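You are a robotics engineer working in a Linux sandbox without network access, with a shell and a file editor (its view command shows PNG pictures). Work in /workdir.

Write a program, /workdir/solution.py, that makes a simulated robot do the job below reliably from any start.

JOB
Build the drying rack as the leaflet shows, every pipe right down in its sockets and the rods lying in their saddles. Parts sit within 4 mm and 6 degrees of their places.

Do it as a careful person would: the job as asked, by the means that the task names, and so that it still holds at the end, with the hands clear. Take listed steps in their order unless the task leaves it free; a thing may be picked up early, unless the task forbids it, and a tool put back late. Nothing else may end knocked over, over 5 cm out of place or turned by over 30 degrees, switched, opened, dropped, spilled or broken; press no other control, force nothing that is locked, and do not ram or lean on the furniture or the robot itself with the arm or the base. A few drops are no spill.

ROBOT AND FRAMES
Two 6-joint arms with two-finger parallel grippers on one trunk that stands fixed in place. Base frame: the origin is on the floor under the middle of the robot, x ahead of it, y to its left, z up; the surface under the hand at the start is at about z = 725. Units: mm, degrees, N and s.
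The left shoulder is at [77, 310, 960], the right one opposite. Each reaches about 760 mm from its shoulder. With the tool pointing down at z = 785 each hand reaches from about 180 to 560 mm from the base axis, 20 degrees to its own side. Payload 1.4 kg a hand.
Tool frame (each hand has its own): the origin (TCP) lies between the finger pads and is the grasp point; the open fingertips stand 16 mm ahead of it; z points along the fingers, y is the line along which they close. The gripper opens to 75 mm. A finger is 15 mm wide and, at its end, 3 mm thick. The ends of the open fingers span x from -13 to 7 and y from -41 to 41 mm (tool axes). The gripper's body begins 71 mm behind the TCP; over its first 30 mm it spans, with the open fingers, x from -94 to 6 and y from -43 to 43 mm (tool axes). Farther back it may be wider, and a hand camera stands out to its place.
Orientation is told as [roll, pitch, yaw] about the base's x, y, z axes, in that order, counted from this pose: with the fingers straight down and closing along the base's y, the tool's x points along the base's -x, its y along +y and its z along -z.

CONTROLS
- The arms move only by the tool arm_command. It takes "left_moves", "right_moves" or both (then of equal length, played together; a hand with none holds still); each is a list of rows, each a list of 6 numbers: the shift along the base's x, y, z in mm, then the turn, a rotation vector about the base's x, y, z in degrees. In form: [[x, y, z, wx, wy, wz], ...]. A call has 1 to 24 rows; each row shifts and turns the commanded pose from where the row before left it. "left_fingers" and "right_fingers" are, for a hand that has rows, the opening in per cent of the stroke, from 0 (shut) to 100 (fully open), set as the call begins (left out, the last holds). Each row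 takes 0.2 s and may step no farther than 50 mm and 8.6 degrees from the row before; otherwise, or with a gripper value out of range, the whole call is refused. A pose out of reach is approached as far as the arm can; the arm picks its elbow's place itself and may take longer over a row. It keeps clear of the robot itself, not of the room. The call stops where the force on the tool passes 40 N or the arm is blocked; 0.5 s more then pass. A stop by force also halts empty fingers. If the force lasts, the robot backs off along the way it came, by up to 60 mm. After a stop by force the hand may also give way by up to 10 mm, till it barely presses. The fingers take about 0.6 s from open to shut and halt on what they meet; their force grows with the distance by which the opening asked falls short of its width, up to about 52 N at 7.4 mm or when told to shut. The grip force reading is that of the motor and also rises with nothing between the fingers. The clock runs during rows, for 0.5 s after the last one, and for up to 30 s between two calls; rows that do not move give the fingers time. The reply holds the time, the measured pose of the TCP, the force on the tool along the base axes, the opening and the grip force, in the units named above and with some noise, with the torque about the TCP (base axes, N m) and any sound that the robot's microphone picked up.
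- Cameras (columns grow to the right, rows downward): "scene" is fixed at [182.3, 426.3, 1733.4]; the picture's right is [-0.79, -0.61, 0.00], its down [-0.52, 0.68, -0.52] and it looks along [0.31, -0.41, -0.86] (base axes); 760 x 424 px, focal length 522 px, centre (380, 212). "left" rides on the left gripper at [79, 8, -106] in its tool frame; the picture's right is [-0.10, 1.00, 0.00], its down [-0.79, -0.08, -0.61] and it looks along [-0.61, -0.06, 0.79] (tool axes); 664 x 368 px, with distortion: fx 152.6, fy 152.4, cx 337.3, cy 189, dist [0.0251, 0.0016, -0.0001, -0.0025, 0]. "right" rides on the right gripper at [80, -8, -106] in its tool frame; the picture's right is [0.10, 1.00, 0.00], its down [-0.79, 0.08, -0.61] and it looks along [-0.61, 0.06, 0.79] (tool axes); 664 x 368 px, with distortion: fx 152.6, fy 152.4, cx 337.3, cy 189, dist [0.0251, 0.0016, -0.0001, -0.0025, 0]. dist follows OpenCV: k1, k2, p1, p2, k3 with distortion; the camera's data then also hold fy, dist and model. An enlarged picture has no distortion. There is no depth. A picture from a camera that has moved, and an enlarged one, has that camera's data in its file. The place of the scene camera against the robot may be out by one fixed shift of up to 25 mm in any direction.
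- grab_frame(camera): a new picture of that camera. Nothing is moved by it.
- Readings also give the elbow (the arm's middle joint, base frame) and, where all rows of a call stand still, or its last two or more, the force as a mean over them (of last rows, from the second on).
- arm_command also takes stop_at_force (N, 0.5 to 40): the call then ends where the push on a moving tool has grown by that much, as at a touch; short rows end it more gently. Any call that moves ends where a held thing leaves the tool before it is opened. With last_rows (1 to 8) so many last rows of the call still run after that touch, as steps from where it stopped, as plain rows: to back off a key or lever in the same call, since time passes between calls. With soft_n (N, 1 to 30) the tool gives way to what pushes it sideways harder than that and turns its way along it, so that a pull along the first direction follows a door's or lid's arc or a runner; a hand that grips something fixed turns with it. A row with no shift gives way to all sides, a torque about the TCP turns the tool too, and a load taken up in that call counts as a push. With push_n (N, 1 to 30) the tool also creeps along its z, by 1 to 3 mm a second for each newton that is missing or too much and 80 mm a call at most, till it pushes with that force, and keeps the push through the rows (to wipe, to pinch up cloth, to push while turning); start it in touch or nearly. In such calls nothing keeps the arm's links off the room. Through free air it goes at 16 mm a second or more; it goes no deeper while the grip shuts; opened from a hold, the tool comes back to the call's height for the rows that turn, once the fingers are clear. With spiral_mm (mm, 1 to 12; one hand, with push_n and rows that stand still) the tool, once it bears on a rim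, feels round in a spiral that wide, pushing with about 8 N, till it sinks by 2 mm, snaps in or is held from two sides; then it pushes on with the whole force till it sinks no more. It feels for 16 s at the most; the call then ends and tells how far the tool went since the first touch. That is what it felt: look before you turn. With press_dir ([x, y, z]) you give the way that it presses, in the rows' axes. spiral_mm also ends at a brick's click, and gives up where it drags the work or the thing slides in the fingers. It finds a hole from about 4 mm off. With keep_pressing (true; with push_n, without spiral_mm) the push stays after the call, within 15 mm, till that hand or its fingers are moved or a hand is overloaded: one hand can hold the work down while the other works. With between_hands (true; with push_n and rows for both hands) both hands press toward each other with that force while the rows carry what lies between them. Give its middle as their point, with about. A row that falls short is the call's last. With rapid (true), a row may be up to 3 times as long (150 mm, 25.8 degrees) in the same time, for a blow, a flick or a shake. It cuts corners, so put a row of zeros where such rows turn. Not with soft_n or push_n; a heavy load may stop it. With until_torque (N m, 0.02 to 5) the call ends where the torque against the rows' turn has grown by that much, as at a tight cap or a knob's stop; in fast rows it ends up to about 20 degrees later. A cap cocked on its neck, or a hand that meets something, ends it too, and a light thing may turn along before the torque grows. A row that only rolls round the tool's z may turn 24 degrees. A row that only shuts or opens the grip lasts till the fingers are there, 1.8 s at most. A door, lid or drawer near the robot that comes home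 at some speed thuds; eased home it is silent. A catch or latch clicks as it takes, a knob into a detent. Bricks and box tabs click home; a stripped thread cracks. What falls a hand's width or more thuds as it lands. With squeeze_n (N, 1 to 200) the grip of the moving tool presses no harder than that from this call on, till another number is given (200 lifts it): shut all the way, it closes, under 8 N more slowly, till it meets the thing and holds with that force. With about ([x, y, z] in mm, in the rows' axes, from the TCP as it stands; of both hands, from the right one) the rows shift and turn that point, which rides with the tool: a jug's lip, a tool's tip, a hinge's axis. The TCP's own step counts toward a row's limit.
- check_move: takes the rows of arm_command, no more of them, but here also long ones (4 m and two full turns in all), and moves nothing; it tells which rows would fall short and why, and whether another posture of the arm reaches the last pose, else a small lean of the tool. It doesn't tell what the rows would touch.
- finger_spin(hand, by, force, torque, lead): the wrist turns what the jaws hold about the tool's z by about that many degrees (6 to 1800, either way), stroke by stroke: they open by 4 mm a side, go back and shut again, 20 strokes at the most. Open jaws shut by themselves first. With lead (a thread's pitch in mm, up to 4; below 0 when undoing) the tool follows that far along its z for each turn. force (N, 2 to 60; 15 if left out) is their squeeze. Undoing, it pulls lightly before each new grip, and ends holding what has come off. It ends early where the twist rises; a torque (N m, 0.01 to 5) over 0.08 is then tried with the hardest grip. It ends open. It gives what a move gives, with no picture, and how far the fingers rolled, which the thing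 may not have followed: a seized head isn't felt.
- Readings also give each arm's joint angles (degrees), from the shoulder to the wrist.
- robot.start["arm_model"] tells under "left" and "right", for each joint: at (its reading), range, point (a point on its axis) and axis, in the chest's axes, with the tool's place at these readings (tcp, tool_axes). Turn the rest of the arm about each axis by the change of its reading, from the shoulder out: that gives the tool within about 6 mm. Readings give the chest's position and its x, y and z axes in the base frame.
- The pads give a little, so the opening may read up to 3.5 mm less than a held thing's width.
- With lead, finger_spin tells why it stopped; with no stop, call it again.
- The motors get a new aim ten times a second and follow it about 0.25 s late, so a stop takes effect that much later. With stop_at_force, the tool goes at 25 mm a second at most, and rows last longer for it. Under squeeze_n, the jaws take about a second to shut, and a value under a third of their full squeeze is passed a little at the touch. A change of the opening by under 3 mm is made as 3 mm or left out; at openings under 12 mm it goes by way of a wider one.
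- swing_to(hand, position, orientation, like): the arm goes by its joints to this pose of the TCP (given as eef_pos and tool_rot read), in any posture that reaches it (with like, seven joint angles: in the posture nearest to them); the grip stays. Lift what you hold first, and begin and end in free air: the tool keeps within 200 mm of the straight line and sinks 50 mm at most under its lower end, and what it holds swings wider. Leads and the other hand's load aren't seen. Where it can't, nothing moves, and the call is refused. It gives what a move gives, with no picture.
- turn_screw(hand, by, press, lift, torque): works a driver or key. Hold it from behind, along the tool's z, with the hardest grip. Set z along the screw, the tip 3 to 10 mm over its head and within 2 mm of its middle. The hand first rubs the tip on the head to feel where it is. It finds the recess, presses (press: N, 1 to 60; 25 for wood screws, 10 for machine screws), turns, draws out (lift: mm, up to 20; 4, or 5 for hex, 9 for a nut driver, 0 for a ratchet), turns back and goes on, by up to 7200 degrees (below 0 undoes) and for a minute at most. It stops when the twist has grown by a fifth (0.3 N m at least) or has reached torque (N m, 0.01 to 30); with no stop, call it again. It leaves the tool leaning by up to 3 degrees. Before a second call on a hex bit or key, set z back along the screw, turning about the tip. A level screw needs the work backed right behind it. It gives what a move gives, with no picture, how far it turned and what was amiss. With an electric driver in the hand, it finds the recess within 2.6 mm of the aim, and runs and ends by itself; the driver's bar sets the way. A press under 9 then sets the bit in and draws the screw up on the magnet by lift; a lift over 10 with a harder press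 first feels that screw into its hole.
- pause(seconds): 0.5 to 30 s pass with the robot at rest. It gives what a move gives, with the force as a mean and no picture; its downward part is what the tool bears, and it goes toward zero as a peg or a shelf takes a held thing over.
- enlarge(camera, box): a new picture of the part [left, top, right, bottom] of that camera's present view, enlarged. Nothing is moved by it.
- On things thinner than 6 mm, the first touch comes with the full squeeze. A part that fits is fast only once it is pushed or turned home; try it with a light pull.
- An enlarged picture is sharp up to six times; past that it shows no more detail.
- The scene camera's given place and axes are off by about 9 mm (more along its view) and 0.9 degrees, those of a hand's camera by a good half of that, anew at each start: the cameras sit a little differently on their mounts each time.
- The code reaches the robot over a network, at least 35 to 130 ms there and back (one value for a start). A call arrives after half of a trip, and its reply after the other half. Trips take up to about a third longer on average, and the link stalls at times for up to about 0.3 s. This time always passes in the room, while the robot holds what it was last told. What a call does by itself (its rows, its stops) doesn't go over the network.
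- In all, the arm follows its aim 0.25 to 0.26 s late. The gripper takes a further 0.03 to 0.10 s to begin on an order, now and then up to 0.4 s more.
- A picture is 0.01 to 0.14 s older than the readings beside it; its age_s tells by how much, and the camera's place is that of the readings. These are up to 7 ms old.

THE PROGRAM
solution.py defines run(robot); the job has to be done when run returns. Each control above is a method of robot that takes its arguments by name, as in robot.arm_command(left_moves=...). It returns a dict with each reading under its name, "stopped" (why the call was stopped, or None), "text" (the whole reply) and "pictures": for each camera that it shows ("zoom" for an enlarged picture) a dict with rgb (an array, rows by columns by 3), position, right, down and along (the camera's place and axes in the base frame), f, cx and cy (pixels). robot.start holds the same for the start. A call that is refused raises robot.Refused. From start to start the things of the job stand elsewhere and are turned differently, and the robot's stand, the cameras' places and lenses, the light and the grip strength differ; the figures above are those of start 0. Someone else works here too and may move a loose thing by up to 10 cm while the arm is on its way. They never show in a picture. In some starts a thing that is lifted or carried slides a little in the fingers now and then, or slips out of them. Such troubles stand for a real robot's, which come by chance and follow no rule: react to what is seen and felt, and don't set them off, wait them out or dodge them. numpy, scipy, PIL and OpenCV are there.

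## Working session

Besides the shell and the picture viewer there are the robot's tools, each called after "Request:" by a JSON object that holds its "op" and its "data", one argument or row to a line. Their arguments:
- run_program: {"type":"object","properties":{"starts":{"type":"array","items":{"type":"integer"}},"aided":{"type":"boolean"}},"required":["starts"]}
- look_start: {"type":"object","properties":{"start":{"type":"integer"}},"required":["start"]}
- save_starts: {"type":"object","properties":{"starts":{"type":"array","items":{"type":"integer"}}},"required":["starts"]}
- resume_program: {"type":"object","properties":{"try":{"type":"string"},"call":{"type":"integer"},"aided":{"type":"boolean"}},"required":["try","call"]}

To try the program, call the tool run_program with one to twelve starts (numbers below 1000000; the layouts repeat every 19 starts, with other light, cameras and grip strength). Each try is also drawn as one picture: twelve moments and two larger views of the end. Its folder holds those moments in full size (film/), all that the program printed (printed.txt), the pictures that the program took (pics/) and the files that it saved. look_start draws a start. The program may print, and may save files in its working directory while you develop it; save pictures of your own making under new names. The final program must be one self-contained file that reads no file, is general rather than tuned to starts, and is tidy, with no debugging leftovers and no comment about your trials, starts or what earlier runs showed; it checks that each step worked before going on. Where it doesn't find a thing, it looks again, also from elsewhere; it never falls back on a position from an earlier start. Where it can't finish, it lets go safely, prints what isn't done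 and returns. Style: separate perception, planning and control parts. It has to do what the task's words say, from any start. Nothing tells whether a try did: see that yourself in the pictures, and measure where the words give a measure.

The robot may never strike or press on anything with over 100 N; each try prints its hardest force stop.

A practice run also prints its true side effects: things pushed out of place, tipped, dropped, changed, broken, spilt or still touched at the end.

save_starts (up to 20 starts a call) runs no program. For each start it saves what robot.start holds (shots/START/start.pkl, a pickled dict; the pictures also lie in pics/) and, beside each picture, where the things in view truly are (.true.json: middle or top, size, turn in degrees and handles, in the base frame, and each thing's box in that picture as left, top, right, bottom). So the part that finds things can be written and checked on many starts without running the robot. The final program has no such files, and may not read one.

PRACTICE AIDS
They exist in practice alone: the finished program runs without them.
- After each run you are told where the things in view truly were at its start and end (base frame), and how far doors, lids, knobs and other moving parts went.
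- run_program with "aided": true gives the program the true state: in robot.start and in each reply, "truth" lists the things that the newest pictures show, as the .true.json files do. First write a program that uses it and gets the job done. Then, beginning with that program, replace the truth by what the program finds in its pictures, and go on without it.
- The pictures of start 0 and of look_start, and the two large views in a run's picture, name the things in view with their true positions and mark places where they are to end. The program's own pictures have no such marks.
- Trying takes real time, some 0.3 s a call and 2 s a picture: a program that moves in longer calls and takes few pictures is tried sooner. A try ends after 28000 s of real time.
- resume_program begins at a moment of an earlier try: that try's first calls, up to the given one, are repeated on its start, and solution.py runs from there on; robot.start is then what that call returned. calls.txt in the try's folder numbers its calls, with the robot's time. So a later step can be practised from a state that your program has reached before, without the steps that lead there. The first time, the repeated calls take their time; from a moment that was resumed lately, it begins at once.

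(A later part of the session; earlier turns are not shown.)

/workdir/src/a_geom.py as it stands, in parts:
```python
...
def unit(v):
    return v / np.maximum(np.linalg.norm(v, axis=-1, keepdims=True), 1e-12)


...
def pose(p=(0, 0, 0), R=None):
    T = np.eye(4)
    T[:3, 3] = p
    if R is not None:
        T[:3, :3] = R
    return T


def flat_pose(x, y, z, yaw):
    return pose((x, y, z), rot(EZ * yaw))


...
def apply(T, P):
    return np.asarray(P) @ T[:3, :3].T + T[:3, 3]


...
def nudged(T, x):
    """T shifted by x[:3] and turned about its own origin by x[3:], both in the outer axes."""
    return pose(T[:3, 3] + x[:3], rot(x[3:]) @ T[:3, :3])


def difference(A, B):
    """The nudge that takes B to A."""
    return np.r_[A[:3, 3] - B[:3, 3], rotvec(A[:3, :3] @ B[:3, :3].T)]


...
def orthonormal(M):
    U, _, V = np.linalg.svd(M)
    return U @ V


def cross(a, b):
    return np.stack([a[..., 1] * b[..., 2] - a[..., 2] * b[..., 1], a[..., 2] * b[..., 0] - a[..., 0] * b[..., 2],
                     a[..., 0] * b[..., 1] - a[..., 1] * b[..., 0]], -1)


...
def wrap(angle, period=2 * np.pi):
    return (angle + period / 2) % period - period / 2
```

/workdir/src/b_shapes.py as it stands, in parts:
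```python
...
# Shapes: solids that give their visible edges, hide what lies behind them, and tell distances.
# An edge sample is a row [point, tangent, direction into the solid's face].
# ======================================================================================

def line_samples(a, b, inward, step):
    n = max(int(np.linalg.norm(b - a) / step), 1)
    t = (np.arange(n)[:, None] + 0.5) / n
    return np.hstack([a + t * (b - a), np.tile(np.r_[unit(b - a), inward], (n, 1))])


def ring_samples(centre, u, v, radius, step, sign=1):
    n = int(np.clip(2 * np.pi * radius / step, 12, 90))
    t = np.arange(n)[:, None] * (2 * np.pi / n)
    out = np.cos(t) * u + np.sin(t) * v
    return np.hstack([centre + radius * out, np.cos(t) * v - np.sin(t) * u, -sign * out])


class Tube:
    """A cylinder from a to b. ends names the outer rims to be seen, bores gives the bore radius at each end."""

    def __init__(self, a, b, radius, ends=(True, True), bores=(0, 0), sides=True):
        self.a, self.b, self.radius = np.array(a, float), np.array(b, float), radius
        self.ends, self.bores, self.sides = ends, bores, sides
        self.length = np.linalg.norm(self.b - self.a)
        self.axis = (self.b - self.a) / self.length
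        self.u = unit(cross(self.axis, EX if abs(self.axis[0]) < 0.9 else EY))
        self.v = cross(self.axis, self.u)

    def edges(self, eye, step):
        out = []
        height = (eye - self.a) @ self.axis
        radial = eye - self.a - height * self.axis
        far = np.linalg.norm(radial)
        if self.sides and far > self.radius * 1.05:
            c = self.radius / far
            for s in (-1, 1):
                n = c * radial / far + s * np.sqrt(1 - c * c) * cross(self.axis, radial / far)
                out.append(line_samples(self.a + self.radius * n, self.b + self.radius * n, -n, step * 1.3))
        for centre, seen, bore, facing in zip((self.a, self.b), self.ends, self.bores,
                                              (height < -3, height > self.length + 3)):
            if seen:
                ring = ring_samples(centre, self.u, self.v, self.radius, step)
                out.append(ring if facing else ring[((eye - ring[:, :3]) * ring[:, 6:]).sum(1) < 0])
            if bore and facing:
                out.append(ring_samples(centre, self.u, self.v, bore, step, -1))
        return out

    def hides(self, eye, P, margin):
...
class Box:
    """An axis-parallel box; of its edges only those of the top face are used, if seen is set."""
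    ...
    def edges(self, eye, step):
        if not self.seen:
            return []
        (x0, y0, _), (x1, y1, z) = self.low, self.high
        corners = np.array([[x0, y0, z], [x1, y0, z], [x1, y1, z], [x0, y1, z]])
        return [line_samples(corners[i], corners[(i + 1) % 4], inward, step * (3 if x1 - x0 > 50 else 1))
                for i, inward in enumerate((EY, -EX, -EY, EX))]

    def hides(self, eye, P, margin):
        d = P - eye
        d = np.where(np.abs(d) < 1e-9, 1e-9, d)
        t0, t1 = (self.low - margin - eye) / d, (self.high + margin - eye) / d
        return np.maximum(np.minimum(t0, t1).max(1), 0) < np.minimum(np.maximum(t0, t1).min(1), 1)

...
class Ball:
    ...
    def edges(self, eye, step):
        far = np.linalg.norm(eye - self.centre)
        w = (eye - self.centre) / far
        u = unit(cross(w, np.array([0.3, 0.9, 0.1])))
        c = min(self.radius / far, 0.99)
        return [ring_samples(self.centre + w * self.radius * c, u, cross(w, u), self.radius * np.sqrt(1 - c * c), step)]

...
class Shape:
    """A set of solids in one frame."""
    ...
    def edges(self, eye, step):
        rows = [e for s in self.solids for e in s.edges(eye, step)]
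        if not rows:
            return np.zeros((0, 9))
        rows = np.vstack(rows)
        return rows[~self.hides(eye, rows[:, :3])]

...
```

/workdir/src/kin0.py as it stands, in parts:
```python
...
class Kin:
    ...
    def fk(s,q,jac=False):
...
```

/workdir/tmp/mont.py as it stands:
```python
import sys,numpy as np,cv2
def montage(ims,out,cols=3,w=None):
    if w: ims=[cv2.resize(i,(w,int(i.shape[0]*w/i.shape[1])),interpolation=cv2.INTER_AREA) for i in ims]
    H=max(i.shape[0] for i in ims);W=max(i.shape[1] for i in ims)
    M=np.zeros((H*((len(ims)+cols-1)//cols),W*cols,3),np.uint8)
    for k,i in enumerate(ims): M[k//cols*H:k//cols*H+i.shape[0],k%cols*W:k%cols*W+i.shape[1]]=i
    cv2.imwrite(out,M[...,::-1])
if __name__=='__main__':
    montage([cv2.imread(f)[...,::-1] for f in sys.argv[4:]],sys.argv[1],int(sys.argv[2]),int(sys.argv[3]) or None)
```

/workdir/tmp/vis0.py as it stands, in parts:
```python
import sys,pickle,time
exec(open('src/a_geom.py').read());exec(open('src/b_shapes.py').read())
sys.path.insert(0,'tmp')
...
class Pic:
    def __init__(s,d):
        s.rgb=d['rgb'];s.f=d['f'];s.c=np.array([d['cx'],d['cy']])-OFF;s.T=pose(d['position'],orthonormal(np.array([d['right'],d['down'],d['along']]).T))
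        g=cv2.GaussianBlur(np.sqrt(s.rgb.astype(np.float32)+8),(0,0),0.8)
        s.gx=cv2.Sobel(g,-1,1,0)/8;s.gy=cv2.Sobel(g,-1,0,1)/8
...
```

View /workdir/tmp/a.png

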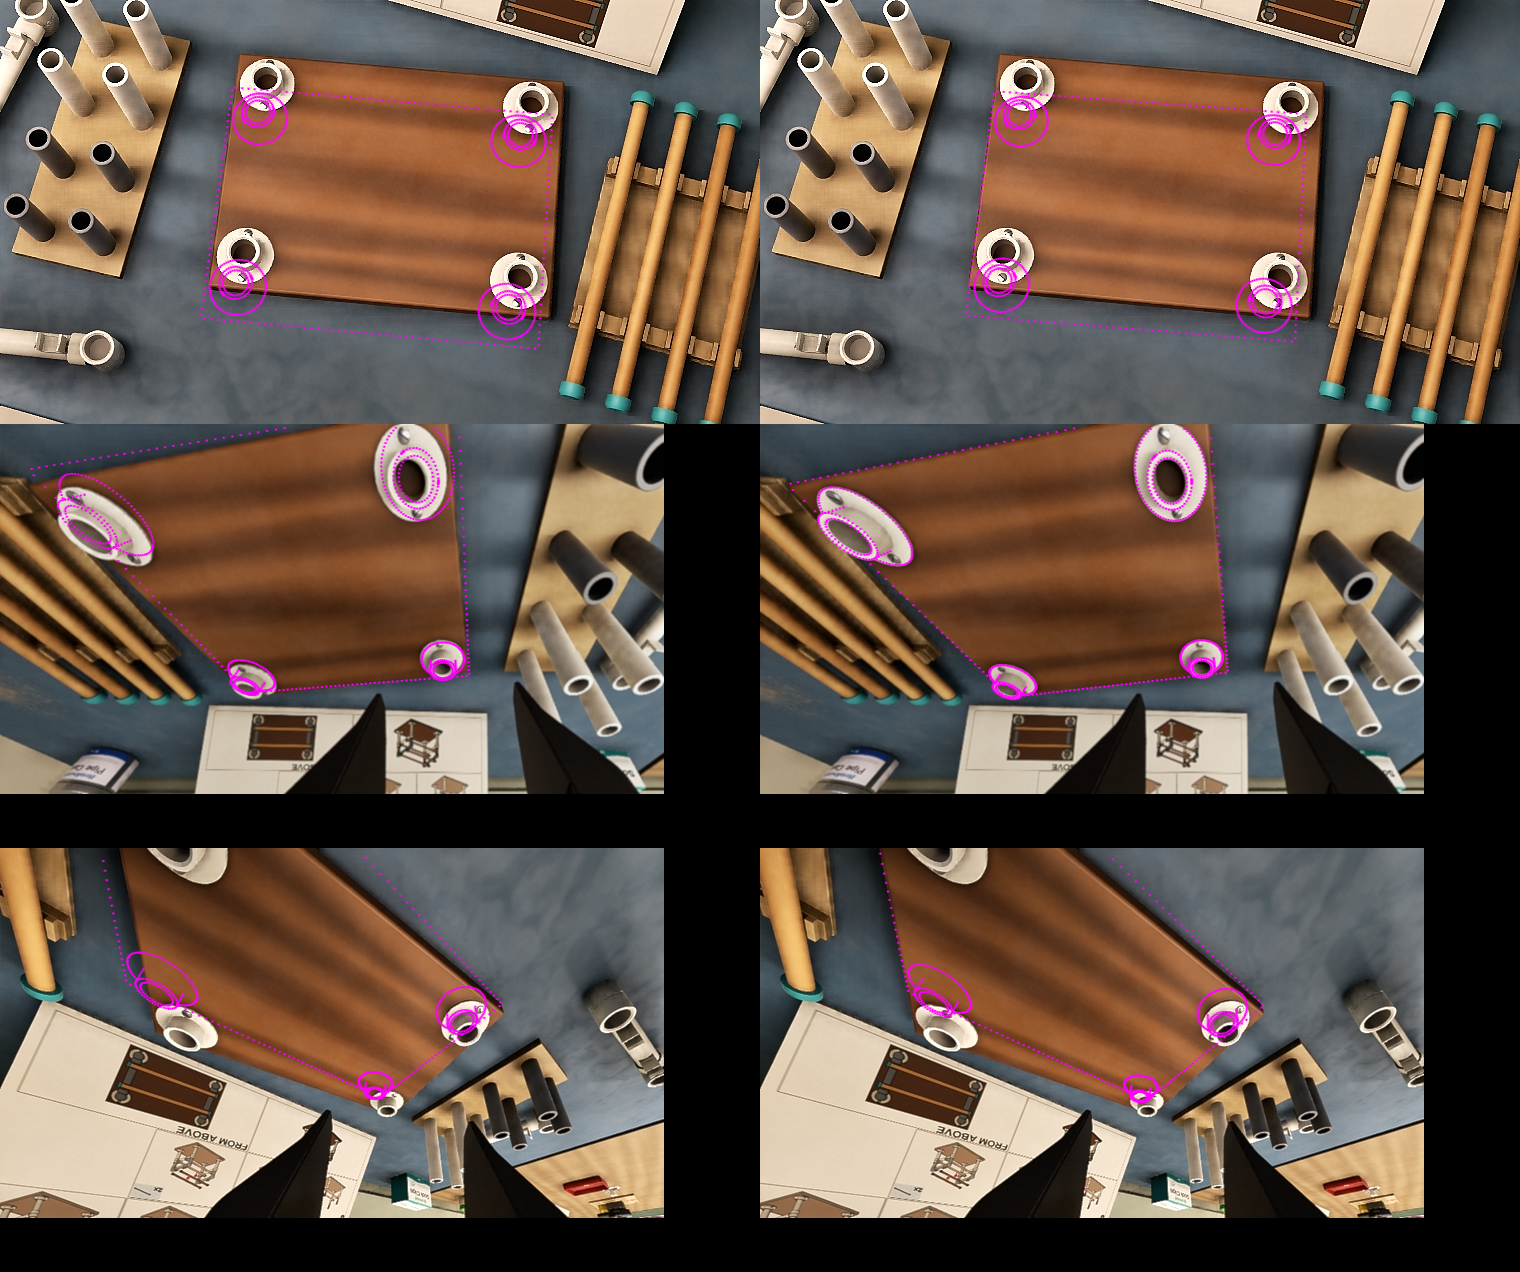

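```bash
cd /workdir; python3 - <<'EOF'
s=open('src/b_shapes.py').read()
s=s.replace("# An edge sample is a row [point, tangent, direction into the solid's face].","# An edge sample is a row [point, tangent, direction into the solid's face, 1 if that side is the brighter].")
s=s.replace('''def line_samples(a, b, inward, step):''','''def line_samples(a, b, inward, bright, step):''')
s=s.replace("np.r_[unit(b - a), inward]","np.r_[unit(b - a), inward, bright]")
s=s.replace("def ring_samples(centre, u, v, radius, step, sign=1):","def ring_samples(centre, u, v, radius, bright, step, sign=1):")
s=s.replace("np.sin(t) * u, -sign * out])","np.sin(t) * u, -sign * out, np.full((n, 1), bright)])")
s=s.replace("def __init__(self, a, b, radius, ends=(True, True), bores=(0, 0), sides=True):\n        self.a, self.b, self.radius = np.array(a, float), np.array(b, float), radius","def __init__(self, a, b, radius, ends=(True, True), bores=(0, 0), sides=True, bright=0):\n        self.a, self.b, self.radius, self.bright = np.array(a, float), np.array(b, float), radius, bright")
s=s.replace("self.radius * n, -n, step * 1.3)","self.radius * n, -n, self.bright, step)")
s=s.replace("ring = ring_samples(centre, self.u, self.v, self.radius, step)","ring = ring_samples(centre, self.u, self.v, self.radius, self.bright, step)")
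s=s.replace("* ring[:, 6:])","* ring[:, 6:9])")
s=s.replace("bore, step, -1)","bore, 1, step, -1)")
s=s.replace("% 4], inward, step","% 4], inward, 0, step")
s=s.replace("        return [ring_samples(self.centre + w * self.radius * c, u, cross(w, u), self.radius * np.sqrt(1 - c * c), step)]","        middle, radius = self.centre + w * self.radius * c, self.radius * np.sqrt(1 - c * c)\n        return [ring_samples(middle, u, cross(w, u), radius, 0, step)]")
s=s.replace("np.zeros((0, 9))","np.zeros((0, 10))")
open('src/b_shapes.py','w').write(s)
EOF
cat > src/d_vision.py <<'EOF'
# ======================================================================================
# Perception 1: fitting the edges of known shapes to a picture.
# ======================================================================================

class Picture:
    """An undistorted picture with its gradients, and per edge direction the distance to the nearest edge."""

    BINS = 16

    def __init__(self, data):
        self.rgb, self.f = data["rgb"], data["f"]
        self.centre = np.array([data["cx"], data["cy"]]) - 0.5
        self.read = camera_pose(data)
        self.size = np.array(self.rgb.shape[1::-1])
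        tone = np.sqrt(self.rgb.astype(np.float32) + 6)
        tone = cv2.GaussianBlur(tone * np.float32(15 / np.percentile(tone[::4, ::4], 98)), (0, 0), 1.0)
        self.gx, self.gy = cv2.Sobel(tone, -1, 1, 0, scale=0.125), cv2.Sobel(tone, -1, 0, 1, scale=0.125)
        self.maps = None

    def project(self, V):
        """Pixels of points given in the camera's frame."""
        return self.f * V[..., :2] / np.maximum(V[..., 2:], 5) + self.centre

    def distance_maps(self):
        """Maps 0..15: edges that brighten toward that direction; 16..23: edges of either sense."""
        if self.maps is None:
            xx, yy, xy = (self.gx ** 2).sum(2), (self.gy ** 2).sum(2), (self.gx * self.gy).sum(2)
            angle, size = 0.5 * np.arctan2(2 * xy, xx - yy), np.sqrt(xx + yy)
            angle += np.pi * (self.gx.sum(2) * np.cos(angle) + self.gy.sum(2) * np.sin(angle) < 0)
            dx, dy = [(400 * size * f(angle)).astype(np.int16) for f in (np.cos, np.sin)]
            floor = 400 * max(0.13, 3.2 * float(np.median(size[::3, ::3])))
            edge = cv2.Canny(dx, dy, floor, 1.6 * floor, L2gradient=True) > 0
            rows, cols = np.nonzero(edge)
            maps = []
            for k in range(self.BINS):
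                near = np.abs(wrap(angle[rows, cols] - k * 2 * np.pi / self.BINS)) < 20 * DEG
                blank = np.ones(edge.shape, np.uint8)
                blank[rows[near], cols[near]] = 0
                maps.append(np.minimum(cv2.distanceTransform(blank, cv2.DIST_L2, 3) * 4, 255).astype(np.uint8))
            half = self.BINS // 2
            self.maps = np.array(maps + [np.minimum(maps[k], maps[k + half]) for k in range(half)])
        return self.maps

    def edge_distance(self, uv, normal_angle, bright):
        """Distance in pixels from each point to an edge of its direction; NaN outside the picture."""
        k = np.rint(normal_angle * (self.BINS / 2 / np.pi)).astype(int) % self.BINS
        k = np.where(bright, k, self.BINS + k % (self.BINS // 2))
        px = np.rint(uv).astype(int)
        u, v = np.clip(px[..., 0], 0, self.size[0] - 1), np.clip(px[..., 1], 0, self.size[1] - 1)
        return np.where((u == px[..., 0]) & (v == px[..., 1]), self.distance_maps()[k, v, u] * np.float32(0.25), np.nan)

    def nearest_edge(self, uv, normal, bright, reach):
        """Offset along the normal to the best edge within reach, and that edge's quality from 0 to 1."""
        k = np.arange(-reach - 0.5, reach + 0.6, 0.5)
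        X = (uv[:, None] + k[None, :, None] * normal[:, None]).astype(np.float32)
        gx, gy = [cv2.remap(g, X[..., 0], X[..., 1], cv2.INTER_CUBIC) for g in (self.gx, self.gy)]
        nx, ny = normal[:, 0, None, None], normal[:, 1, None, None]
        across = gx * nx + gy * ny
        size, sideways = np.linalg.norm(across, axis=2), np.linalg.norm(gx * ny - gy * nx, axis=2)
        peak = np.zeros(size.shape, bool)
        peak[:, 1:-1] = (size[:, 1:-1] >= size[:, :-2]) & (size[:, 1:-1] > size[:, 2:])
        peak &= (sideways < 0.4 * size) & (size > 0.12) & ((across.sum(2) > 0) | ~bright[:, None])
        quality = peak * size / (size + 0.25)
        j = np.clip((quality * np.exp(-0.5 * (k / (0.7 * reach)) ** 2)).argmax(1), 1, len(k) - 2)
        i = np.arange(len(j))
        bend = np.minimum(size[i, j - 1] - 2 * size[i, j] + size[i, j + 1], -1e-6)
        return k[j] + np.clip(0.25 * (size[i, j - 1] - size[i, j + 1]) / bend, -0.5, 0.5), quality[i, j]


def camera_pose(data):
    return pose(data["position"], orthonormal(np.array([data["right"], data["down"], data["along"]]).T))


def spread(shift, turn_deg):
    """The square root of a covariance of nudges, from standard deviations (scalars or one per axis)."""
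    s = np.r_[np.ones(3) * shift, np.ones(3) * turn_deg * DEG]
    return np.diag(s)[:, s > 0]


def about(root, lever):
    """The same spread where its turns go about a point at lever from the frame's origin."""
    return np.vstack([root[:3] - cross(root[3:].T, np.tile(lever, (root.shape[1], 1))).T, root[3:]])


def root_of(cov):
    values, vectors = np.linalg.eigh(cov)
    keep = values > 1e-11
    return vectors[:, keep] * np.sqrt(values[keep])


class Fit:
    """Finds the pose of one rigid group of shapes in a picture's camera frame.

    parts: (shape, pose in the group's frame); blockers: (shape, pose in the camera's frame, margin).
    guess and root are the prior: a pose and the square root of the covariance of its nudges.
    """

    def __init__(self, picture, parts, guess, root, blockers=()):
        self.picture, self.parts, self.guess, self.root, self.blockers = picture, parts, guess, root, blockers
        self.T, self.z, self.score, self.count = guess, np.zeros(root.shape[1]), 0.0, 0
        self.info, self.support = np.zeros((6, 6)), np.zeros((len(parts), 2))

    def samples(self, T, border=-3, spacing=5.0):
        """Visible edge samples: points from the group's origin in camera axes, tangents, normals, brightness, part."""
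        pic, rows, owner = self.picture, [np.zeros((0, 10))], [np.zeros(0, int)]
        placed = [(shape, T @ local) for shape, local in self.parts]
        for k, (shape, W) in enumerate(placed):
            eye = inv(W)[:3, 3]
            e = shape.edges(eye, np.clip(spacing * np.linalg.norm(eye) / pic.f, 1.5, 6))
            rows.append(np.hstack([apply(W, e[:, :3]), e[:, 3:6] @ W[:3, :3].T, e[:, 6:9] @ W[:3, :3].T, e[:, 9:]]))
            owner.append(np.full(len(e), k))
        E, owner = np.vstack(rows), np.concatenate(owner)
        uv = pic.project(E[:, :3])
        keep = (uv > -border).all(1) & (uv < pic.size - 1 + border).all(1) & (E[:, 2] > 25)
        E, owner = E[keep], owner[keep]
        others = [(shape, W, -0.4) for shape, W in placed] if len(placed) > 1 else []
        for shape, W, margin in others + list(self.blockers):
            if len(E):
                back = inv(W)
                keep = ~shape.hides(back[:3, 3], apply(back, E[:, :3]), margin)
                E, owner = E[keep], owner[keep]
        uv = pic.project(E[:, :3])
        tangent = unit(pic.project(E[:, :3] + 0.1 * E[:, 3:6]) - uv)
        normal = np.c_[-tangent[:, 1], tangent[:, 0]]
        normal *= np.where(((pic.project(E[:, :3] + 0.1 * E[:, 6:9]) - uv) * normal).sum(1) < 0, -1, 1)[:, None]
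        return E[:, :3] - T[:3, 3], E[:, 3:6], normal, E[:, 9] > 0, owner

    def refine(self, z, reaches):
        """Gauss-Newton on the distances to nearby edges, from the prior's coordinates z."""
        pic = self.picture
        for reach in reaches:
            T = nudged(self.guess, self.root @ z)
            P, _, normal, bright, owner = self.samples(T)
            if len(P) < 10:
                return dict(T=T, z=z, score=0.0, count=0, info=np.zeros((6, 6)), support=np.zeros((len(self.parts), 2)))
            V = P + T[:3, 3]
            gap, quality = pic.nearest_edge(pic.project(V), normal, bright, reach)
            slope = np.c_[normal, -(normal * V[:, :2]).sum(1) / V[:, 2]] * (pic.f / V[:, 2:])
            full = np.hstack([slope, cross(P, slope)])
            J, step = full @ self.root, np.zeros(len(z))
            for width in reach * np.array([1.0, 0.7, 0.5, 0.45, 0.45]):
                weight = quality / (1 + ((gap - J @ step) / width) ** 2) ** 2 / (0.3 * reach + 0.6) ** 2
                step = np.linalg.solve(J.T @ (J * weight[:, None]) + np.eye(len(z)), J.T @ (weight * gap) - z)
            z = z + step
        hit = np.minimum(quality / 0.5, 1) * np.exp(-0.5 * ((gap - J @ step) / 0.8) ** 2)
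        support = np.array([[hit[owner == k].sum(), (owner == k).sum()] for k in range(len(self.parts))])
        return dict(T=nudged(self.guess, self.root @ z), z=z, score=float(hit.mean()), count=len(hit),
                    info=full.T @ (full * weight[:, None]), support=support)

    def candidates(self, count):
        """Distinct well-matching values of z, by an annealed random search over the prior."""
        pic, rng = self.picture, np.random.default_rng(0)
        P, _, normal, bright, _ = self.samples(self.guess, border=25)
        if len(P) < 10:
            return []
        pick = rng.permutation(len(P))[:140]
        P, bright, angle = P[pick], bright[pick], np.arctan2(normal[pick, 1], normal[pick, 0])

        def pixels(Z):
            X = Z @ self.root.T
            turned = cross(X[:, None, 3:], P[None])
            return pic.project(P + turned + 0.5 * cross(X[:, None, 3:], turned) + self.guess[:3, 3] + X[:, None, :3])

        def cost(Z, width):
            d = pic.edge_distance(pixels(Z), angle, bright)
            miss = np.where(np.isnan(d), 0.7, np.minimum(d / width, 1)).mean(1)
            return miss + 0.003 * (Z * Z).sum(1)

        n = len(self.z)
        moves = (pixels(np.eye(n) * 0.1) - pixels(np.zeros((1, n)))).reshape(n, -1) * 10 / np.sqrt(len(P))
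        axes, sizes, _ = np.linalg.svd(moves, full_matrices=False)
        width = float(np.clip(sizes[0] / 3, 4, 30))
        Z = rng.normal(size=(int(np.clip(sizes[0] * 70, 300, 2500)), n)) * 1.3 * np.where(sizes > width, 1, 0.6) @ axes.T
        while True:
            Z = Z[np.argsort(cost(Z, width))]
            best = []
            while len(Z) and len(best) < 12:
                best.append(Z[0])
                Z = Z[np.linalg.norm((Z - Z[0]) @ axes * sizes, axis=1) > max(0.7 * width, 3)]
            Z = np.array(best)
            if width <= 2.5:
                return list(Z[:count])
            width = max(width * 0.7, 2.5)
            for scale in (0.5, 0.25):
                noise = rng.normal(size=(len(Z), 25, n)) * np.minimum(scale * width / np.maximum(sizes, 1e-6), 0.6)
                noise[:, 0] = 0
                tried = Z[:, None] + noise @ axes.T
                Z = tried[np.arange(len(Z)), cost(tried.reshape(-1, n), width).reshape(len(Z), -1).argmin(1)]

    def solve(self, enough=0.62):
        """Tries the guess first, and searches the whole prior if that does not fit well enough."""
        best = self.refine(self.z, (6, 4, 2.5, 2))
        if best["score"] < enough:
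            found = [best] + [self.refine(z, (4, 2.5)) for z in self.candidates(4)]
            most = max(f["count"] for f in found) + 1
            best = max(found, key=lambda f: f["score"] * (f["count"] / most) ** 0.3 - 0.002 * f["z"] @ f["z"])
            best = self.refine(best["z"], (3, 2, 2))
        self.__dict__.update(best)
        return self


EOF
cat > tmp/lib.py <<'EOF'
import sys,pickle,time,glob,os
for _f in sorted(glob.glob('/workdir/src/[a-y]_*.py')): exec(compile(open(_f).read(),_f,'exec'))
sys.path.insert(0,'/workdir/tmp')
from mont import montage
from scipy.optimize import least_squares
np.set_printoptions(precision=2,suppress=True,linewidth=200)
U6=np.r_[1,1,1,DEG,DEG,DEG]
def drawfit(F,T=None,z=1,im=None,col=(255,0,255),spacing=5):
    T=F.T if T is None else T
    if im is None: im=cv2.resize(F.picture.rgb,None,fx=z,fy=z,interpolation=cv2.INTER_CUBIC)
    P=F.samples(T,spacing=spacing)[0]
    for u in (F.picture.project(P+T[:3,3])+.5)*z-.5: cv2.circle(im,(int(u[0]*8),int(u[1]*8)),4,col,-1,cv2.LINE_AA,3)
    return im
EOF
cat > tmp/an2.py <<'EOF'
exec(open('tmp/lib.py').read())
def base(bt=18,dt=4,rd=25,ro=14.5,ri=11.2):
    S=[Box((-150,-110,0),(150,110,bt))]
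    for x in(-120,120):
        for y in(-80,80): S+=[Tube((x,y,bt),(x,y,bt+dt),rd,(False,True),sides=False,bright=1),Tube((x,y,bt+dt),(x,y,40),ro,(False,True),(0,ri),bright=1)]
    return Shape(*S)
def block(t):
    L=np.array([x['centre'] for x in t if x['name']=='long pipe']);S=np.array([x['centre'] for x in t if x['name']=='short pipe'])
    return [(Shape(Tube((0,0,12),(0,0,127 if i<4 else 97),10.65,(False,True),(0,7.7),bright=i<4)),pose((*p[:2],725))) for i,p in enumerate([*L,*S])]
if __name__=='__main__':
  res={}
  for run in ('004_start9','004_start13'):
    st,log=pickle.load(open(f'runs/{run}/log.pkl','rb'))
    b=st['truth'][0];B=flat_pose(*b['centre'][:2],725,b['yaw']*DEG)
    parts=[(base(),np.eye(4))]
    out=[]
    for i,l in enumerate(log):
        t=time.time();p=Picture(l['pic']);G=inv(p.read)@B
        F=Fit(p,parts,G,about(spread(14,1) if i==0 else spread(7,2.5),-G[:3,3]+(0,0,100*(i>0)))).solve(.6)
        C=B@inv(F.T)
        print(i,l['hand'],'%.2f'%F.score,F.count,difference(C,p.read)/U6,'%.2fs'%(time.time()-t))
        out.append((F.score,F.T,F.info,F.support))
    res[run]=out
  pickle.dump(res,open('tmp/fits.pkl','wb'))
EOF
python3 tmp/an2.py
```

```text
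0 scene 0.82 376 [ -5.65   7.34 -20.01  -0.28   0.98   0.08] 0.26s
1 left 0.67 263 [-3.1  -1.2   3.4   1.62 -0.41 -1.21] 0.02s
2 left 0.66 163 [-5.1  -1.86  4.48  2.17 -1.34 -0.07] 0.02s
3 left 0.52 273 [-2.72 -1.49  2.5   1.37 -0.9  -1.62] 0.13s
4 left 0.65 204 [-2.26  0.45  3.56  1.55 -1.35 -0.96] 0.02s
5 left 0.67 191 [-3.56 -1.68  3.25  2.1  -1.26 -0.81] 0.02s
6 left 0.63 257 [-3.38 -0.52  3.48  1.69 -1.49 -0.93] 0.02s
7 left 0.66 196 [-2.48 -0.94  3.18  1.75 -1.34 -0.86] 0.02s
8 left 0.54 271 [-3.47 -0.25  2.05  1.28 -1.02 -1.54] 0.15s
9 left 0.65 198 [-3.52 -0.81  0.83  2.21 -1.15 -0.81] 0.02s
10 left 0.65 198 [-3.97 -1.43  1.08  2.36 -1.28 -0.81] 0.02s
11 left 0.61 274 [-4.12 -0.18  0.83  1.57 -1.14 -1.33] 0.02s
12 left 0.57 253 [-3.5  -2.37  5.15  1.23 -1.12 -1.12] 0.14s
13 left 0.70 137 [-2.32 -0.17  0.76  1.55  0.09 -1.1 ] 0.02s
14 left 0.65 272 [-4.23 -0.28  1.2   1.8  -0.8  -0.83] 0.02s
15 left 0.68 144 [-1.27 -0.27  1.81  1.71 -0.03 -1.24] 0.02s
16 left 0.67 190 [-3.64 -1.25  2.55  1.95 -1.12 -0.61] 0.17s
17 left 0.66 224 [-2.21 -0.68  2.9   1.92 -0.38 -0.94] 0.02s
18 left 0.58 217 [-2.72 -0.43  3.8   1.41 -1.41 -1.22] 0.17s
19 left 0.61 280 [-2.   -0.98  4.92  1.09 -0.66 -1.1 ] 0.02s
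20 left 0.64 228 [-3.94 -2.48  0.09  1.79 -0.2  -1.57] 0.02s
21 left 0.68 201 [-4.55 -2.53  0.93  1.63  0.04 -1.26] 0.02s
22 left 0.68 223 [-1.98 -0.57  4.78  1.12 -1.25 -1.16] 0.02s
23 right 0.60 271 [-0.35  1.48  2.59  0.43  4.47 -4.87] 0.16s
24 right 0.66 215 [-1.12 -2.65 -0.19  0.2   5.15 -4.67] 0.15s
25 right 0.56 269 [ 1.7   1.34  3.98 -0.47  3.95 -5.3 ] 0.14s
26 right 0.68 225 [ 1.91 -1.42  1.19 -0.76  4.76 -4.76] 0.16s
27 right 0.71 194 [ 2.3  -0.09  1.33  1.2   4.67 -4.75] 0.20s
28 right 0.60 270 [-0.14 -0.11  3.58 -0.59  4.5  -5.69] 0.15s
29 right 0.67 268 [-1.47 -4.43  1.74 -1.5   3.87 -5.85] 0.19s
30 right 0.70 268 [ 5.31 -2.16  3.3  -1.31  3.96 -5.49] 0.17s
31 right 0.67 206 [-5.68 -2.27 -0.43  0.17  5.92 -5.04] 0.17s
32 right 0.59 222 [-3.09 -5.89  0.45 -1.81  4.43 -5.26] 0.17s
33 right 0.73 228 [13.64 -1.25  2.92  0.38  4.88 -4.83] 0.15s
34 right 0.72 273 [ 4.38  1.04  4.73 -0.59  4.11 -5.7 ] 0.15s
35 right 0.68 149 [  3.64 -13.4  -13.57  -1.63   4.51  -4.87] 0.15s
36 right 0.36 270 [-2.02 -0.97  3.81 -3.98  5.1  -5.32] 0.16s
37 right 0.67 201 [ -0.75 -17.5   -9.12  -1.9    4.33  -5.64] 0.16s
38 right 0.68 273 [ 5.41  1.27  3.91 -1.03  3.65 -5.37] 0.15s
39 right 0.76 202 [15.42 -2.2   3.11  0.81  4.94 -4.93] 0.15s
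40 right 0.69 210 [ -2.56 -16.07  -5.3   -2.52   3.6   -6.13] 0.15s
41 right 0.60 275 [-5.05 -8.6  -1.87 -1.69  4.45 -5.46] 0.15s
42 right 0.70 199 [18.96 -9.12 -0.88  1.21  4.17 -4.61] 0.17s
43 right 0.70 250 [ -1.49 -12.89  -9.39  -1.29   4.17  -5.6 ] 0.16s
44 right 0.67 175 [  0.48 -12.31 -12.05  -3.2    4.82  -5.16] 0.18s
0 scene 0.69 274 [ 13.77   6.55 -22.01   0.58   0.03   0.05] 0.04s
1 left 0.61 193 [ 3.37  7.09  3.06 -0.7   1.79 -2.  ] 0.20s
2 left 0.67 195 [ 6.4   5.78  0.63  0.73  1.38 -1.64] 0.19s
3 left 0.58 269 [ 5.51  5.96  1.16 -0.66  1.56 -2.02] 0.14s
4 left 0.66 246 [ 8.3   5.58 -0.58  0.79  1.59 -1.68] 0.15s
5 left 0.67 203 [ 6.43  6.19  0.24  1.22  1.64 -1.84] 0.15s
6 left 0.56 268 [ 7.31  3.68 -1.1   0.64  1.25 -2.  ] 0.16s
7 left 0.66 207 [ 6.63  5.62  0.91  0.78  1.49 -1.77] 0.02s
8 left 0.60 271 [ 5.42  5.12  0.62 -0.41  1.71 -1.81] 0.02s
9 left 0.63 203 [ 5.18  7.13 -1.85  1.81  1.58 -2.12] 0.17s
10 left 0.62 200 [ 4.83  8.17 -1.05  1.72  1.42 -2.21] 0.16s
11 left 0.56 278 [ 3.93  7.4   1.37 -0.33  1.64 -1.8 ] 0.13s
12 left 0.58 262 [ 7.9  -1.75 -2.35  0.57  1.33 -1.96] 0.15s
13 left 0.68 132 [ 2.99  9.23 -1.02 -0.53  1.75 -2.58] 0.13s
14 left 0.67 146 [ 6.74  6.56  1.23  0.3   1.97 -1.87] 0.02s
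15 left 0.68 209 [ 8.01  6.24 -0.04  0.31  1.93 -1.42] 0.02s
16 left 0.61 269 [ 3.5   8.7  -0.1   0.12  1.77 -2.3 ] 0.15s
17 left 0.69 141 [ 4.81  8.36  1.87 -0.17  2.13 -2.38] 0.13s
18 left 0.70 257 [ 9.19  2.98 -2.09  0.11  1.67 -1.56] 0.02s
19 left 0.67 179 [ 7.63 11.04  0.1   0.52  1.95 -2.18] 0.16s
20 left 0.65 163 [ 1.94  5.95  0.88 -0.13  1.47 -1.8 ] 0.02s
21 left 0.65 247 [ 8.41  5.8   0.21  0.56  1.74 -1.75] 0.02s
22 left 0.61 280 [ 8.74  3.44 -1.92 -0.09  1.8  -1.9 ] 0.02s
23 right 0.69 270 [-13.45   2.94  -1.16   1.06  -2.45  -1.63] 0.02s
24 right 0.68 226 [-16.08   6.82  -3.85   1.16  -2.39  -1.44] 0.15s
25 right 0.66 270 [-15.44   7.02  -1.46   1.25  -2.28  -1.41] 0.13s
26 right 0.73 204 [-12.92   4.2   -0.63   1.45  -1.86  -1.72] 0.16s
27 right 0.71 259 [-15.24   6.58  -2.41   1.    -2.58  -1.38] 0.16s
28 right 0.69 202 [-15.81   6.99  -2.96   1.27  -1.65  -1.22] 0.17s
29 right 0.70 186 [-11.04   5.09  -1.98   1.59  -1.89  -1.46] 0.18s
30 right 0.64 268 [-14.33   5.4   -1.02   0.91  -2.47  -1.82] 0.16s
31 right 0.70 269 [-15.42   3.26  -3.09   1.3   -2.46  -1.64] 0.23s
32 right 0.68 230 [-12.51   2.9   -0.16   0.83  -2.14  -1.76] 0.18s
33 right 0.77 204 [-15.2    1.48  -1.9    1.72  -2.33  -1.44] 0.21s
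34 right 0.78 210 [-9.45 -0.67  2.19  1.69 -2.06 -1.75] 0.17s
35 right 0.81 200 [-9.44  0.39  4.44  1.73 -2.59 -1.61] 0.17s
36 right 0.77 199 [-8.8  -0.98  3.29  1.62 -2.55 -1.63] 0.17s
37 right 0.72 198 [-13.31  10.36   1.49   0.8   -1.96  -1.23] 0.18s
38 right 0.74 251 [-15.7    7.83  -3.58   1.27  -2.29  -1.67] 0.16s
39 right 0.77 180 [-12.24  -1.01   0.3    1.85  -1.85  -1.58] 0.19s
40 right 0.69 271 [-11.88   0.47   1.06   1.21  -2.59  -1.63] 0.16s
41 right 0.76 209 [-10.28  -1.32   3.39   1.91  -2.21  -1.73] 0.15s
42 right 0.72 262 [-16.89   9.1   -3.95   1.13  -2.43  -1.39] 0.15s
43 right 0.78 179 [-10.69   9.88   3.46   0.58  -1.91  -1.38] 0.16s
44 right 0.78 211 [-11.26  -0.56   0.97   1.6   -2.52  -1.66] 0.15s
```

```bash
cd /workdir; cat > tmp/dims.py <<'EOF'
exec(open('tmp/an2.py').read().split("if __name__")[0])
def fitdims(views,maker,d0,iters=3,names=None,prior=None):
    """views: list of [Picture,T,root]; maker(*d)-> Shape. Joint fit of dims and poses."""
    d=np.array(d0,float)
    for it in range(iters):
        H=np.zeros((len(d),)*2);g=np.zeros(len(d));sc=[]
        for v in views:
            p,T,root=v[:3]
            F=Fit(p,[(maker(*d),np.eye(4))],T,root,v[3] if len(v)>3 else ());r=F.refine(F.z,(3,2,2));T=v[1]=r['T'];sc.append(r['score'])
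            P,_,n,br,_=F.samples(T);V=P+T[:3,3];uv=p.project(V)
            gap,q=p.nearest_edge(uv,n,br,2.5);w=q/(1+(gap/1.2)**2)**2
            slope=np.c_[n,-(n*V[:,:2]).sum(1)/V[:,2]]*(p.f/V[:,2:]);Jp=np.hstack([slope,cross(P,slope)])@root
            Jd=[]
            for k in range(len(d)):
                e=d.copy();e[k]+=.02
                P2=Fit(p,[(maker(*e),np.eye(4))],T,root).samples(T,border=5)[0]
                D=np.linalg.norm(P[:,None]-P2[None],axis=2);j=D.argmin(1)
                ok=D.min(1)<.15
                Jd.append(((P2[j]-P)*slope).sum(1)/.02*ok)
            Jd=np.array(Jd).T
            A=Jp.T@(Jp*w[:,None])+np.eye(Jp.shape[1]);B=Jp.T@(Jd*w[:,None]);Ai=np.linalg.inv(A)
            H+=Jd.T@(Jd*w[:,None])-B.T@Ai@B;g+=Jd.T@(w*gap)-B.T@Ai@(Jp.T@(w*gap))
        H+=np.eye(len(d))*.3
        d=d+np.linalg.solve(H,g)*1.2;print(np.mean(sc).round(3),d,'+-',np.sqrt(np.diag(np.linalg.inv(H))))
    return d
if __name__=='__main__':
    res=pickle.load(open('tmp/fits.pkl','rb'));views=[]
    for run in res:
        st,log=pickle.load(open(f'runs/{run}/log.pkl','rb'))
        for l,f in list(zip(log,res[run]))[::2]:
            if f[0]>.5: views.append([Picture(l['pic']),f[1],spread(5,2)])
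    def base2(bt,dz,rd,ro,ri,hx,hy,top):
        S=[Box((-hx,-hy,0),(hx,hy,bt))]
        for x in(-120,120):
            for y in(-80,80): S+=[Tube((x,y,bt),(x,y,dz),rd,(False,True),sides=False,bright=1),Tube((x,y,dz),(x,y,top),ro,(False,True),(0,ri),bright=1)]
        return Shape(*S)
    d=fitdims(views,lambda *a:base2(*a,40),[18,22,25,14.5,11.2,150,110],6)
    ims=[]
    for v in (views[0],views[13],views[17],views[-3]):
        F=Fit(v[0],[(base2(*d,40),np.eye(4))],v[1],v[2]);im=drawfit(F,z=3)
        uv=v[0].project(apply(v[1],[[x,y,35] for x in(-120,120) for y in(-80,80)]));z=apply(v[1],[[x,y,35] for x in(-120,120) for y in(-80,80)])[:,2]
        z[~((uv>60).all(1)&(uv<v[0].size-60).all(1))]=1e9;u=(uv[z.argmin()]*3).astype(int)
        ims.append(im[max(u[1]-170,0):u[1]+170,max(u[0]-170,0):u[0]+170])
    montage(ims,'tmp/a.png',4)
EOF
python3 tmp/dims.py
```

```text
0.666 [ 18.95  22.82  25.31  14.67  10.61 149.75 109.7 ] +- [0.11 0.07 0.02 0.03 0.04 0.07 0.05]
0.755 [ 19.41  23.05  25.33  14.72  10.46 149.6  109.59] +- [0.1  0.06 0.02 0.03 0.03 0.06 0.05]
0.763 [ 19.58  23.12  25.32  14.73  10.41 149.52 109.55] +- [0.1  0.06 0.02 0.03 0.03 0.06 0.04]
0.764 [ 19.64  23.14  25.32  14.73  10.41 149.48 109.53] +- [0.09 0.06 0.02 0.03 0.03 0.06 0.04]
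0.764 [ 19.67  23.15  25.32  14.73  10.41 149.45 109.52] +- [0.09 0.06 0.02 0.03 0.03 0.06 0.04]
0.764 [ 19.68  23.15  25.32  14.73  10.41 149.44 109.52] +- [0.09 0.06 0.02 0.03 0.03 0.06 0.04]
```

View /workdir/tmp/a.png

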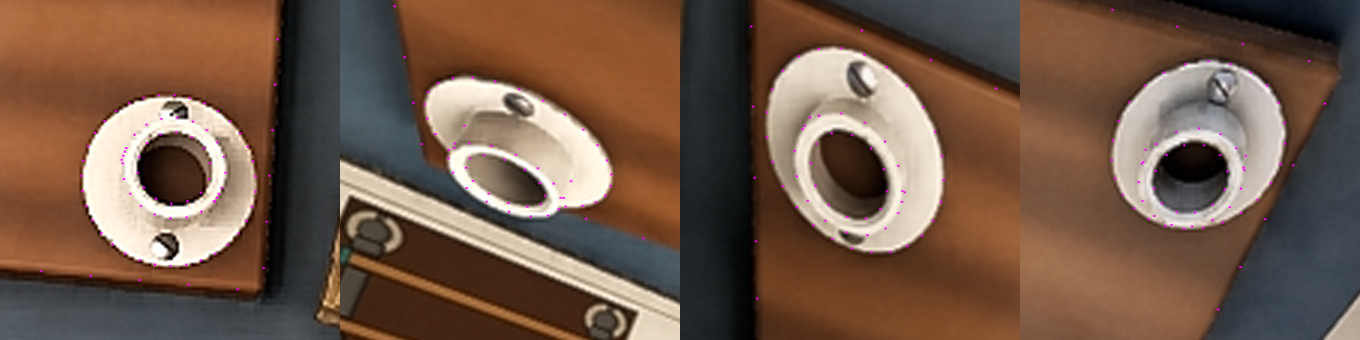

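```bash
cd /workdir; cat > tmp/an3.py <<'EOF'
exec(open('tmp/dims.py').read().split("if __name__=='__main__':\n    res")[0])
def base2(bt,dz,rd,ro,ri,hx,hy,top=40):
    S=[Box((-hx,-hy,0),(hx,hy,bt))]
    for x in(-120,120):
        for y in(-80,80): S+=[Tube((x,y,bt),(x,y,dz),rd,(False,True),sides=False,bright=1),Tube((x,y,dz),(x,y,top),ro,(False,True),(0,ri),bright=1)]
    return Shape(*S)
res=pickle.load(open('tmp/fits.pkl','rb'))
for ex in (1,1.5,2.2):
  for run in res:
    st,log=pickle.load(open(f'runs/{run}/log.pkl','rb'))
    for hand in ('left','right'):
      views=[]
      for l,f in list(zip(log,res[run]))[::2]:
        if f[0]>.5 and l['hand']==hand:
            p=Picture(l['pic']);t=cv2.GaussianBlur((p.rgb.astype(np.float32)/255)**ex*15,(0,0),.8)
            p.gx,p.gy=cv2.Sobel(t,-1,1,0,scale=.125),cv2.Sobel(t,-1,0,1,scale=.125)
            views.append([p,f[1],spread(5,2)])
      import io,contextlib
      with contextlib.redirect_stdout(io.StringIO()): d=fitdims(views,base2,[20,23.2,25.1,14.6,10.6,149.5,109.5],2)
      print(ex,run,hand,d)
EOF
python3 tmp/an3.py
cat > tmp/an4.py <<'EOF'
exec(open('tmp/an2.py').read().split("if __name__")[0])
sys.path.insert(0,'src');from kin0 import Kin,J,rpy
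res=pickle.load(open('tmp/fits.pkl','rb'))
def base2(bt,dz,rd,ro,ri,hx,hy,top=40):
    S=[Box((-hx,-hy,0),(hx,hy,bt))]
    for x in(-120,120):
        for y in(-80,80): S+=[Tube((x,y,bt),(x,y,dz),rd,(False,True),sides=False,bright=1),Tube((x,y,dz),(x,y,top),ro,(False,True),(0,ri),bright=1)]
    return Shape(*S)
sh=base2(19.7,23.15,25.3,14.7,10.4,149.5,109.5)
for run in res:
  st,log=pickle.load(open(f'runs/{run}/log.pkl','rb'))
  b=st['truth'][0];B=flat_pose(*b['centre'][:2],725,b['yaw']*DEG)
  for hand in('left','right'):
    K=Kin(st,hand);D=[];qp=None
    for l,f in zip(log,res[run]):
        if l['hand']!=hand: continue
        q=np.radians(np.array(l['r'][hand+'_joint angles'])[J]);s=np.sign(q-qp) if qp is not None else 0*q;qp=q
        if f[0]<.5: continue
        p=Picture(l['pic']);F=Fit(p,[(sh,np.eye(4))],f[1],spread(5,2)).solve(0)
        _,_,_,A,P=K.fk(q,True);C=B@inv(F.T);e=difference(C,p.read);c=p.read[:3,3];Rc=p.read[:3,:3]
        Jq=np.vstack([np.cross(A,c-P).T,A.T])
        tcp=np.array(l['r'][hand+'_eef_pos'])
        # gravity torque
        ms=[(1.3,(P[1]+P[2])/2,1),(1.0,(P[2]+P[3])/2,2),(.4,P[4],3),(.4,P[5],4),(.7,(P[5]+tcp)/2,5)]
        tau=np.array([sum(m*np.cross(x-P[j],[0,0,-9.81e-3])@A[j] for m,x,k in ms if k>=j) for j in range(6)])
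        Jm=np.kron(np.eye(2),Rc)
        Jb=np.vstack([np.hstack([np.eye(3),np.cross(np.eye(3),c-[60,0,920]).T]),np.hstack([np.zeros((3,3)),np.eye(3)])])
        D.append((e,Jq,Jm,Jb,tau,s,F.support.sum(),F.count))
    e=np.concatenate([d[0] for d in D]);W=np.tile(1/np.r_[1,1,1,[.25*DEG]*3],len(D))
    blocks={'off':(lambda d:d[1],[3*DEG]*6),'mount':(lambda d:d[2],[3]*3+[.4*DEG]*3),'base':(lambda d:d[3],[1,1,.5,.05*DEG,.05*DEG,.3*DEG]),'flex':(lambda d:d[1]*d[4],[.3*DEG]*6),'lash':(lambda d:d[1]*d[5],[.3*DEG]*6),'mountwide':(lambda d:d[2],[6]*3+[3*DEG]*3),'basewide':(lambda d:d[3],[5]*3+[1*DEG]*3)}
    for use in (['mountwide','base'],['off','mount','base'],['off','mount','base','flex'],['off','mount','base','flex','lash'],['off','mountwide','basewide','flex','lash']):
        sg=np.concatenate([blocks[u][1] for u in use]);A=np.vstack([np.hstack([blocks[u][0](d) for u in use]) for d in D])*sg
        Aw=A*W[:,None];z=np.linalg.solve(Aw.T@Aw+np.eye(len(sg)),Aw.T@(e*W));r=(e-A@z).reshape(-1,6)/U6
        x=(z*sg).reshape(-1,6)
        print(run,hand,use,'rms',r.std(0))
        if len(use)==5 and 'mount' in use:
            for u,v in zip(use,x): print('      ',u,v/(U6 if u[:4] in('moun','base') else DEG))
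EOF
python3 tmp/an4.py
```

```text
1 004_start9 left [ 19.35  23.08  25.34  14.7   10.51 149.71 109.52]
1 004_start9 right [ 19.77  23.31  25.15  14.62  10.64 149.41 109.26]
1 004_start13 left [ 19.88  23.06  25.39  14.73  10.4  149.36 109.54]
1 004_start13 right [ 19.97  23.32  25.13  14.58  10.66 148.94 109.55]
1.5 004_start9 left [ 19.58  23.16  25.2   14.64  10.65 149.5  109.35]
1.5 004_start9 right [ 20.    23.34  25.09  14.59  10.73 149.11 109.05]
1.5 004_start13 left [ 20.01  23.18  25.25  14.69  10.56 149.2  109.35]
1.5 004_start13 right [ 20.04  23.35  25.09  14.56  10.72 148.76 109.48]
2.2 004_start9 left [ 19.81  23.25  25.07  14.57  10.8  149.23 109.05]
2.2 004_start9 right [ 20.26  23.35  25.02  14.56  10.81 148.44 108.84]
2.2 004_start13 left [ 20.07  23.27  25.09  14.64  10.72 149.   109.16]
2.2 004_start13 right [ 19.99  23.36  25.06  14.54  10.79 148.57 109.42]
004_start9 left ['mountwide', 'base'] rms [0.91 1.12 1.19 0.36 0.31 0.17]
004_start9 left ['off', 'mount', 'base'] rms [0.72 0.88 0.78 0.32 0.21 0.17]
004_start9 left ['off', 'mount', 'base', 'flex'] rms [0.7  0.9  0.77 0.3  0.21 0.17]
004_start9 left ['off', 'mount', 'base', 'flex', 'lash'] rms [0.66 0.9  0.76 0.27 0.22 0.16]
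       off [ 0.7  -0.02 -0.91  0.28  1.2  -1.06]
       mount [-2.52 -0.34 -1.59 -0.1   0.42  0.47]
       base [-0.46 -0.45  0.12  0.02 -0.05  0.21]
       flex [ 0.   -0.01  0.1   0.14 -0.14 -0.02]
       lash [ 0.02  0.03  0.03 -0.05 -0.08 -0.05]
004_start9 left ['off', 'mountwide', 'basewide', 'flex', 'lash'] rms [0.7  0.85 0.53 0.17 0.17 0.16]
004_start9 right ['mountwide', 'base'] rms [1.75 1.52 2.48 0.75 0.87 0.5 ]
004_start9 right ['off', 'mount', 'base'] rms [0.94 1.18 0.98 0.2  0.22 0.22]
004_start9 right ['off', 'mount', 'base', 'flex'] rms [0.89 1.12 0.93 0.2  0.19 0.21]
004_start9 right ['off', 'mount', 'base', 'flex', 'lash'] rms [0.88 1.09 0.89 0.18 0.18 0.16]
       off [-2.24 -0.2  -0.76  3.77 -0.42  4.85]
       mount [ 0.68  2.09  4.72 -0.16  0.47  0.44]
       base [ 2.41 -0.7   0.17 -0.02 -0.01  1.11]
       flex [ 0.    0.05  0.03  0.14  0.02 -0.01]
       lash [-0.09  0.02  0.14 -0.04 -0.09 -0.06]
004_start9 right ['off', 'mountwide', 'basewide', 'flex', 'lash'] rms [0.79 1.   0.78 0.14 0.17 0.16]
004_start13 left ['mountwide', 'base'] rms [1.03 1.4  1.64 0.63 0.36 0.29]
004_start13 left ['off', 'mount', 'base'] rms [0.96 0.96 0.7  0.19 0.21 0.2 ]
004_start13 left ['off', 'mount', 'base', 'flex'] rms [0.99 0.98 0.71 0.19 0.17 0.2 ]
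004_start13 left ['off', 'mount', 'base', 'flex', 'lash'] rms [1.   0.96 0.65 0.19 0.17 0.15]
       off [-1.31 -0.18 -0.94  1.26 -1.43 -2.21]
       mount [1.38 1.45 1.32 0.3  0.03 0.01]
       base [ 1.67  1.    0.1   0.03 -0.03 -0.78]
       flex [ 0.    0.03  0.19  0.03 -0.07 -0.03]
       lash [-0.07 -0.03  0.05 -0.02 -0.03 -0.06]
004_start13 left ['off', 'mountwide', 'basewide', 'flex', 'lash'] rms [0.86 0.95 0.54 0.13 0.15 0.13]
004_start13 right ['mountwide', 'base'] rms [1.51 1.29 2.24 0.62 0.56 0.41]
004_start13 right ['off', 'mount', 'base'] rms [1.02 1.07 1.14 0.23 0.14 0.17]
004_start13 right ['off', 'mount', 'base', 'flex'] rms [1.   1.1  0.89 0.23 0.16 0.17]
004_start13 right ['off', 'mount', 'base', 'flex', 'lash'] rms [0.96 1.13 0.87 0.2  0.15 0.17]
       off [ 2.03 -1.41  0.04 -2.42  1.27  1.69]
       mount [ 1.98 -3.39 -3.64  0.16 -0.13 -0.15]
       base [-3.25 -0.63 -0.02 -0.04 -0.08 -1.51]
       flex [ 0.    0.12 -0.04  0.15 -0.18 -0.02]
       lash [ 0.01 -0.04 -0.03 -0.12 -0.05 -0.03]
004_start13 right ['off', 'mountwide', 'basewide', 'flex', 'lash'] rms [0.74 0.92 0.45 0.15 0.11 0.12]
```

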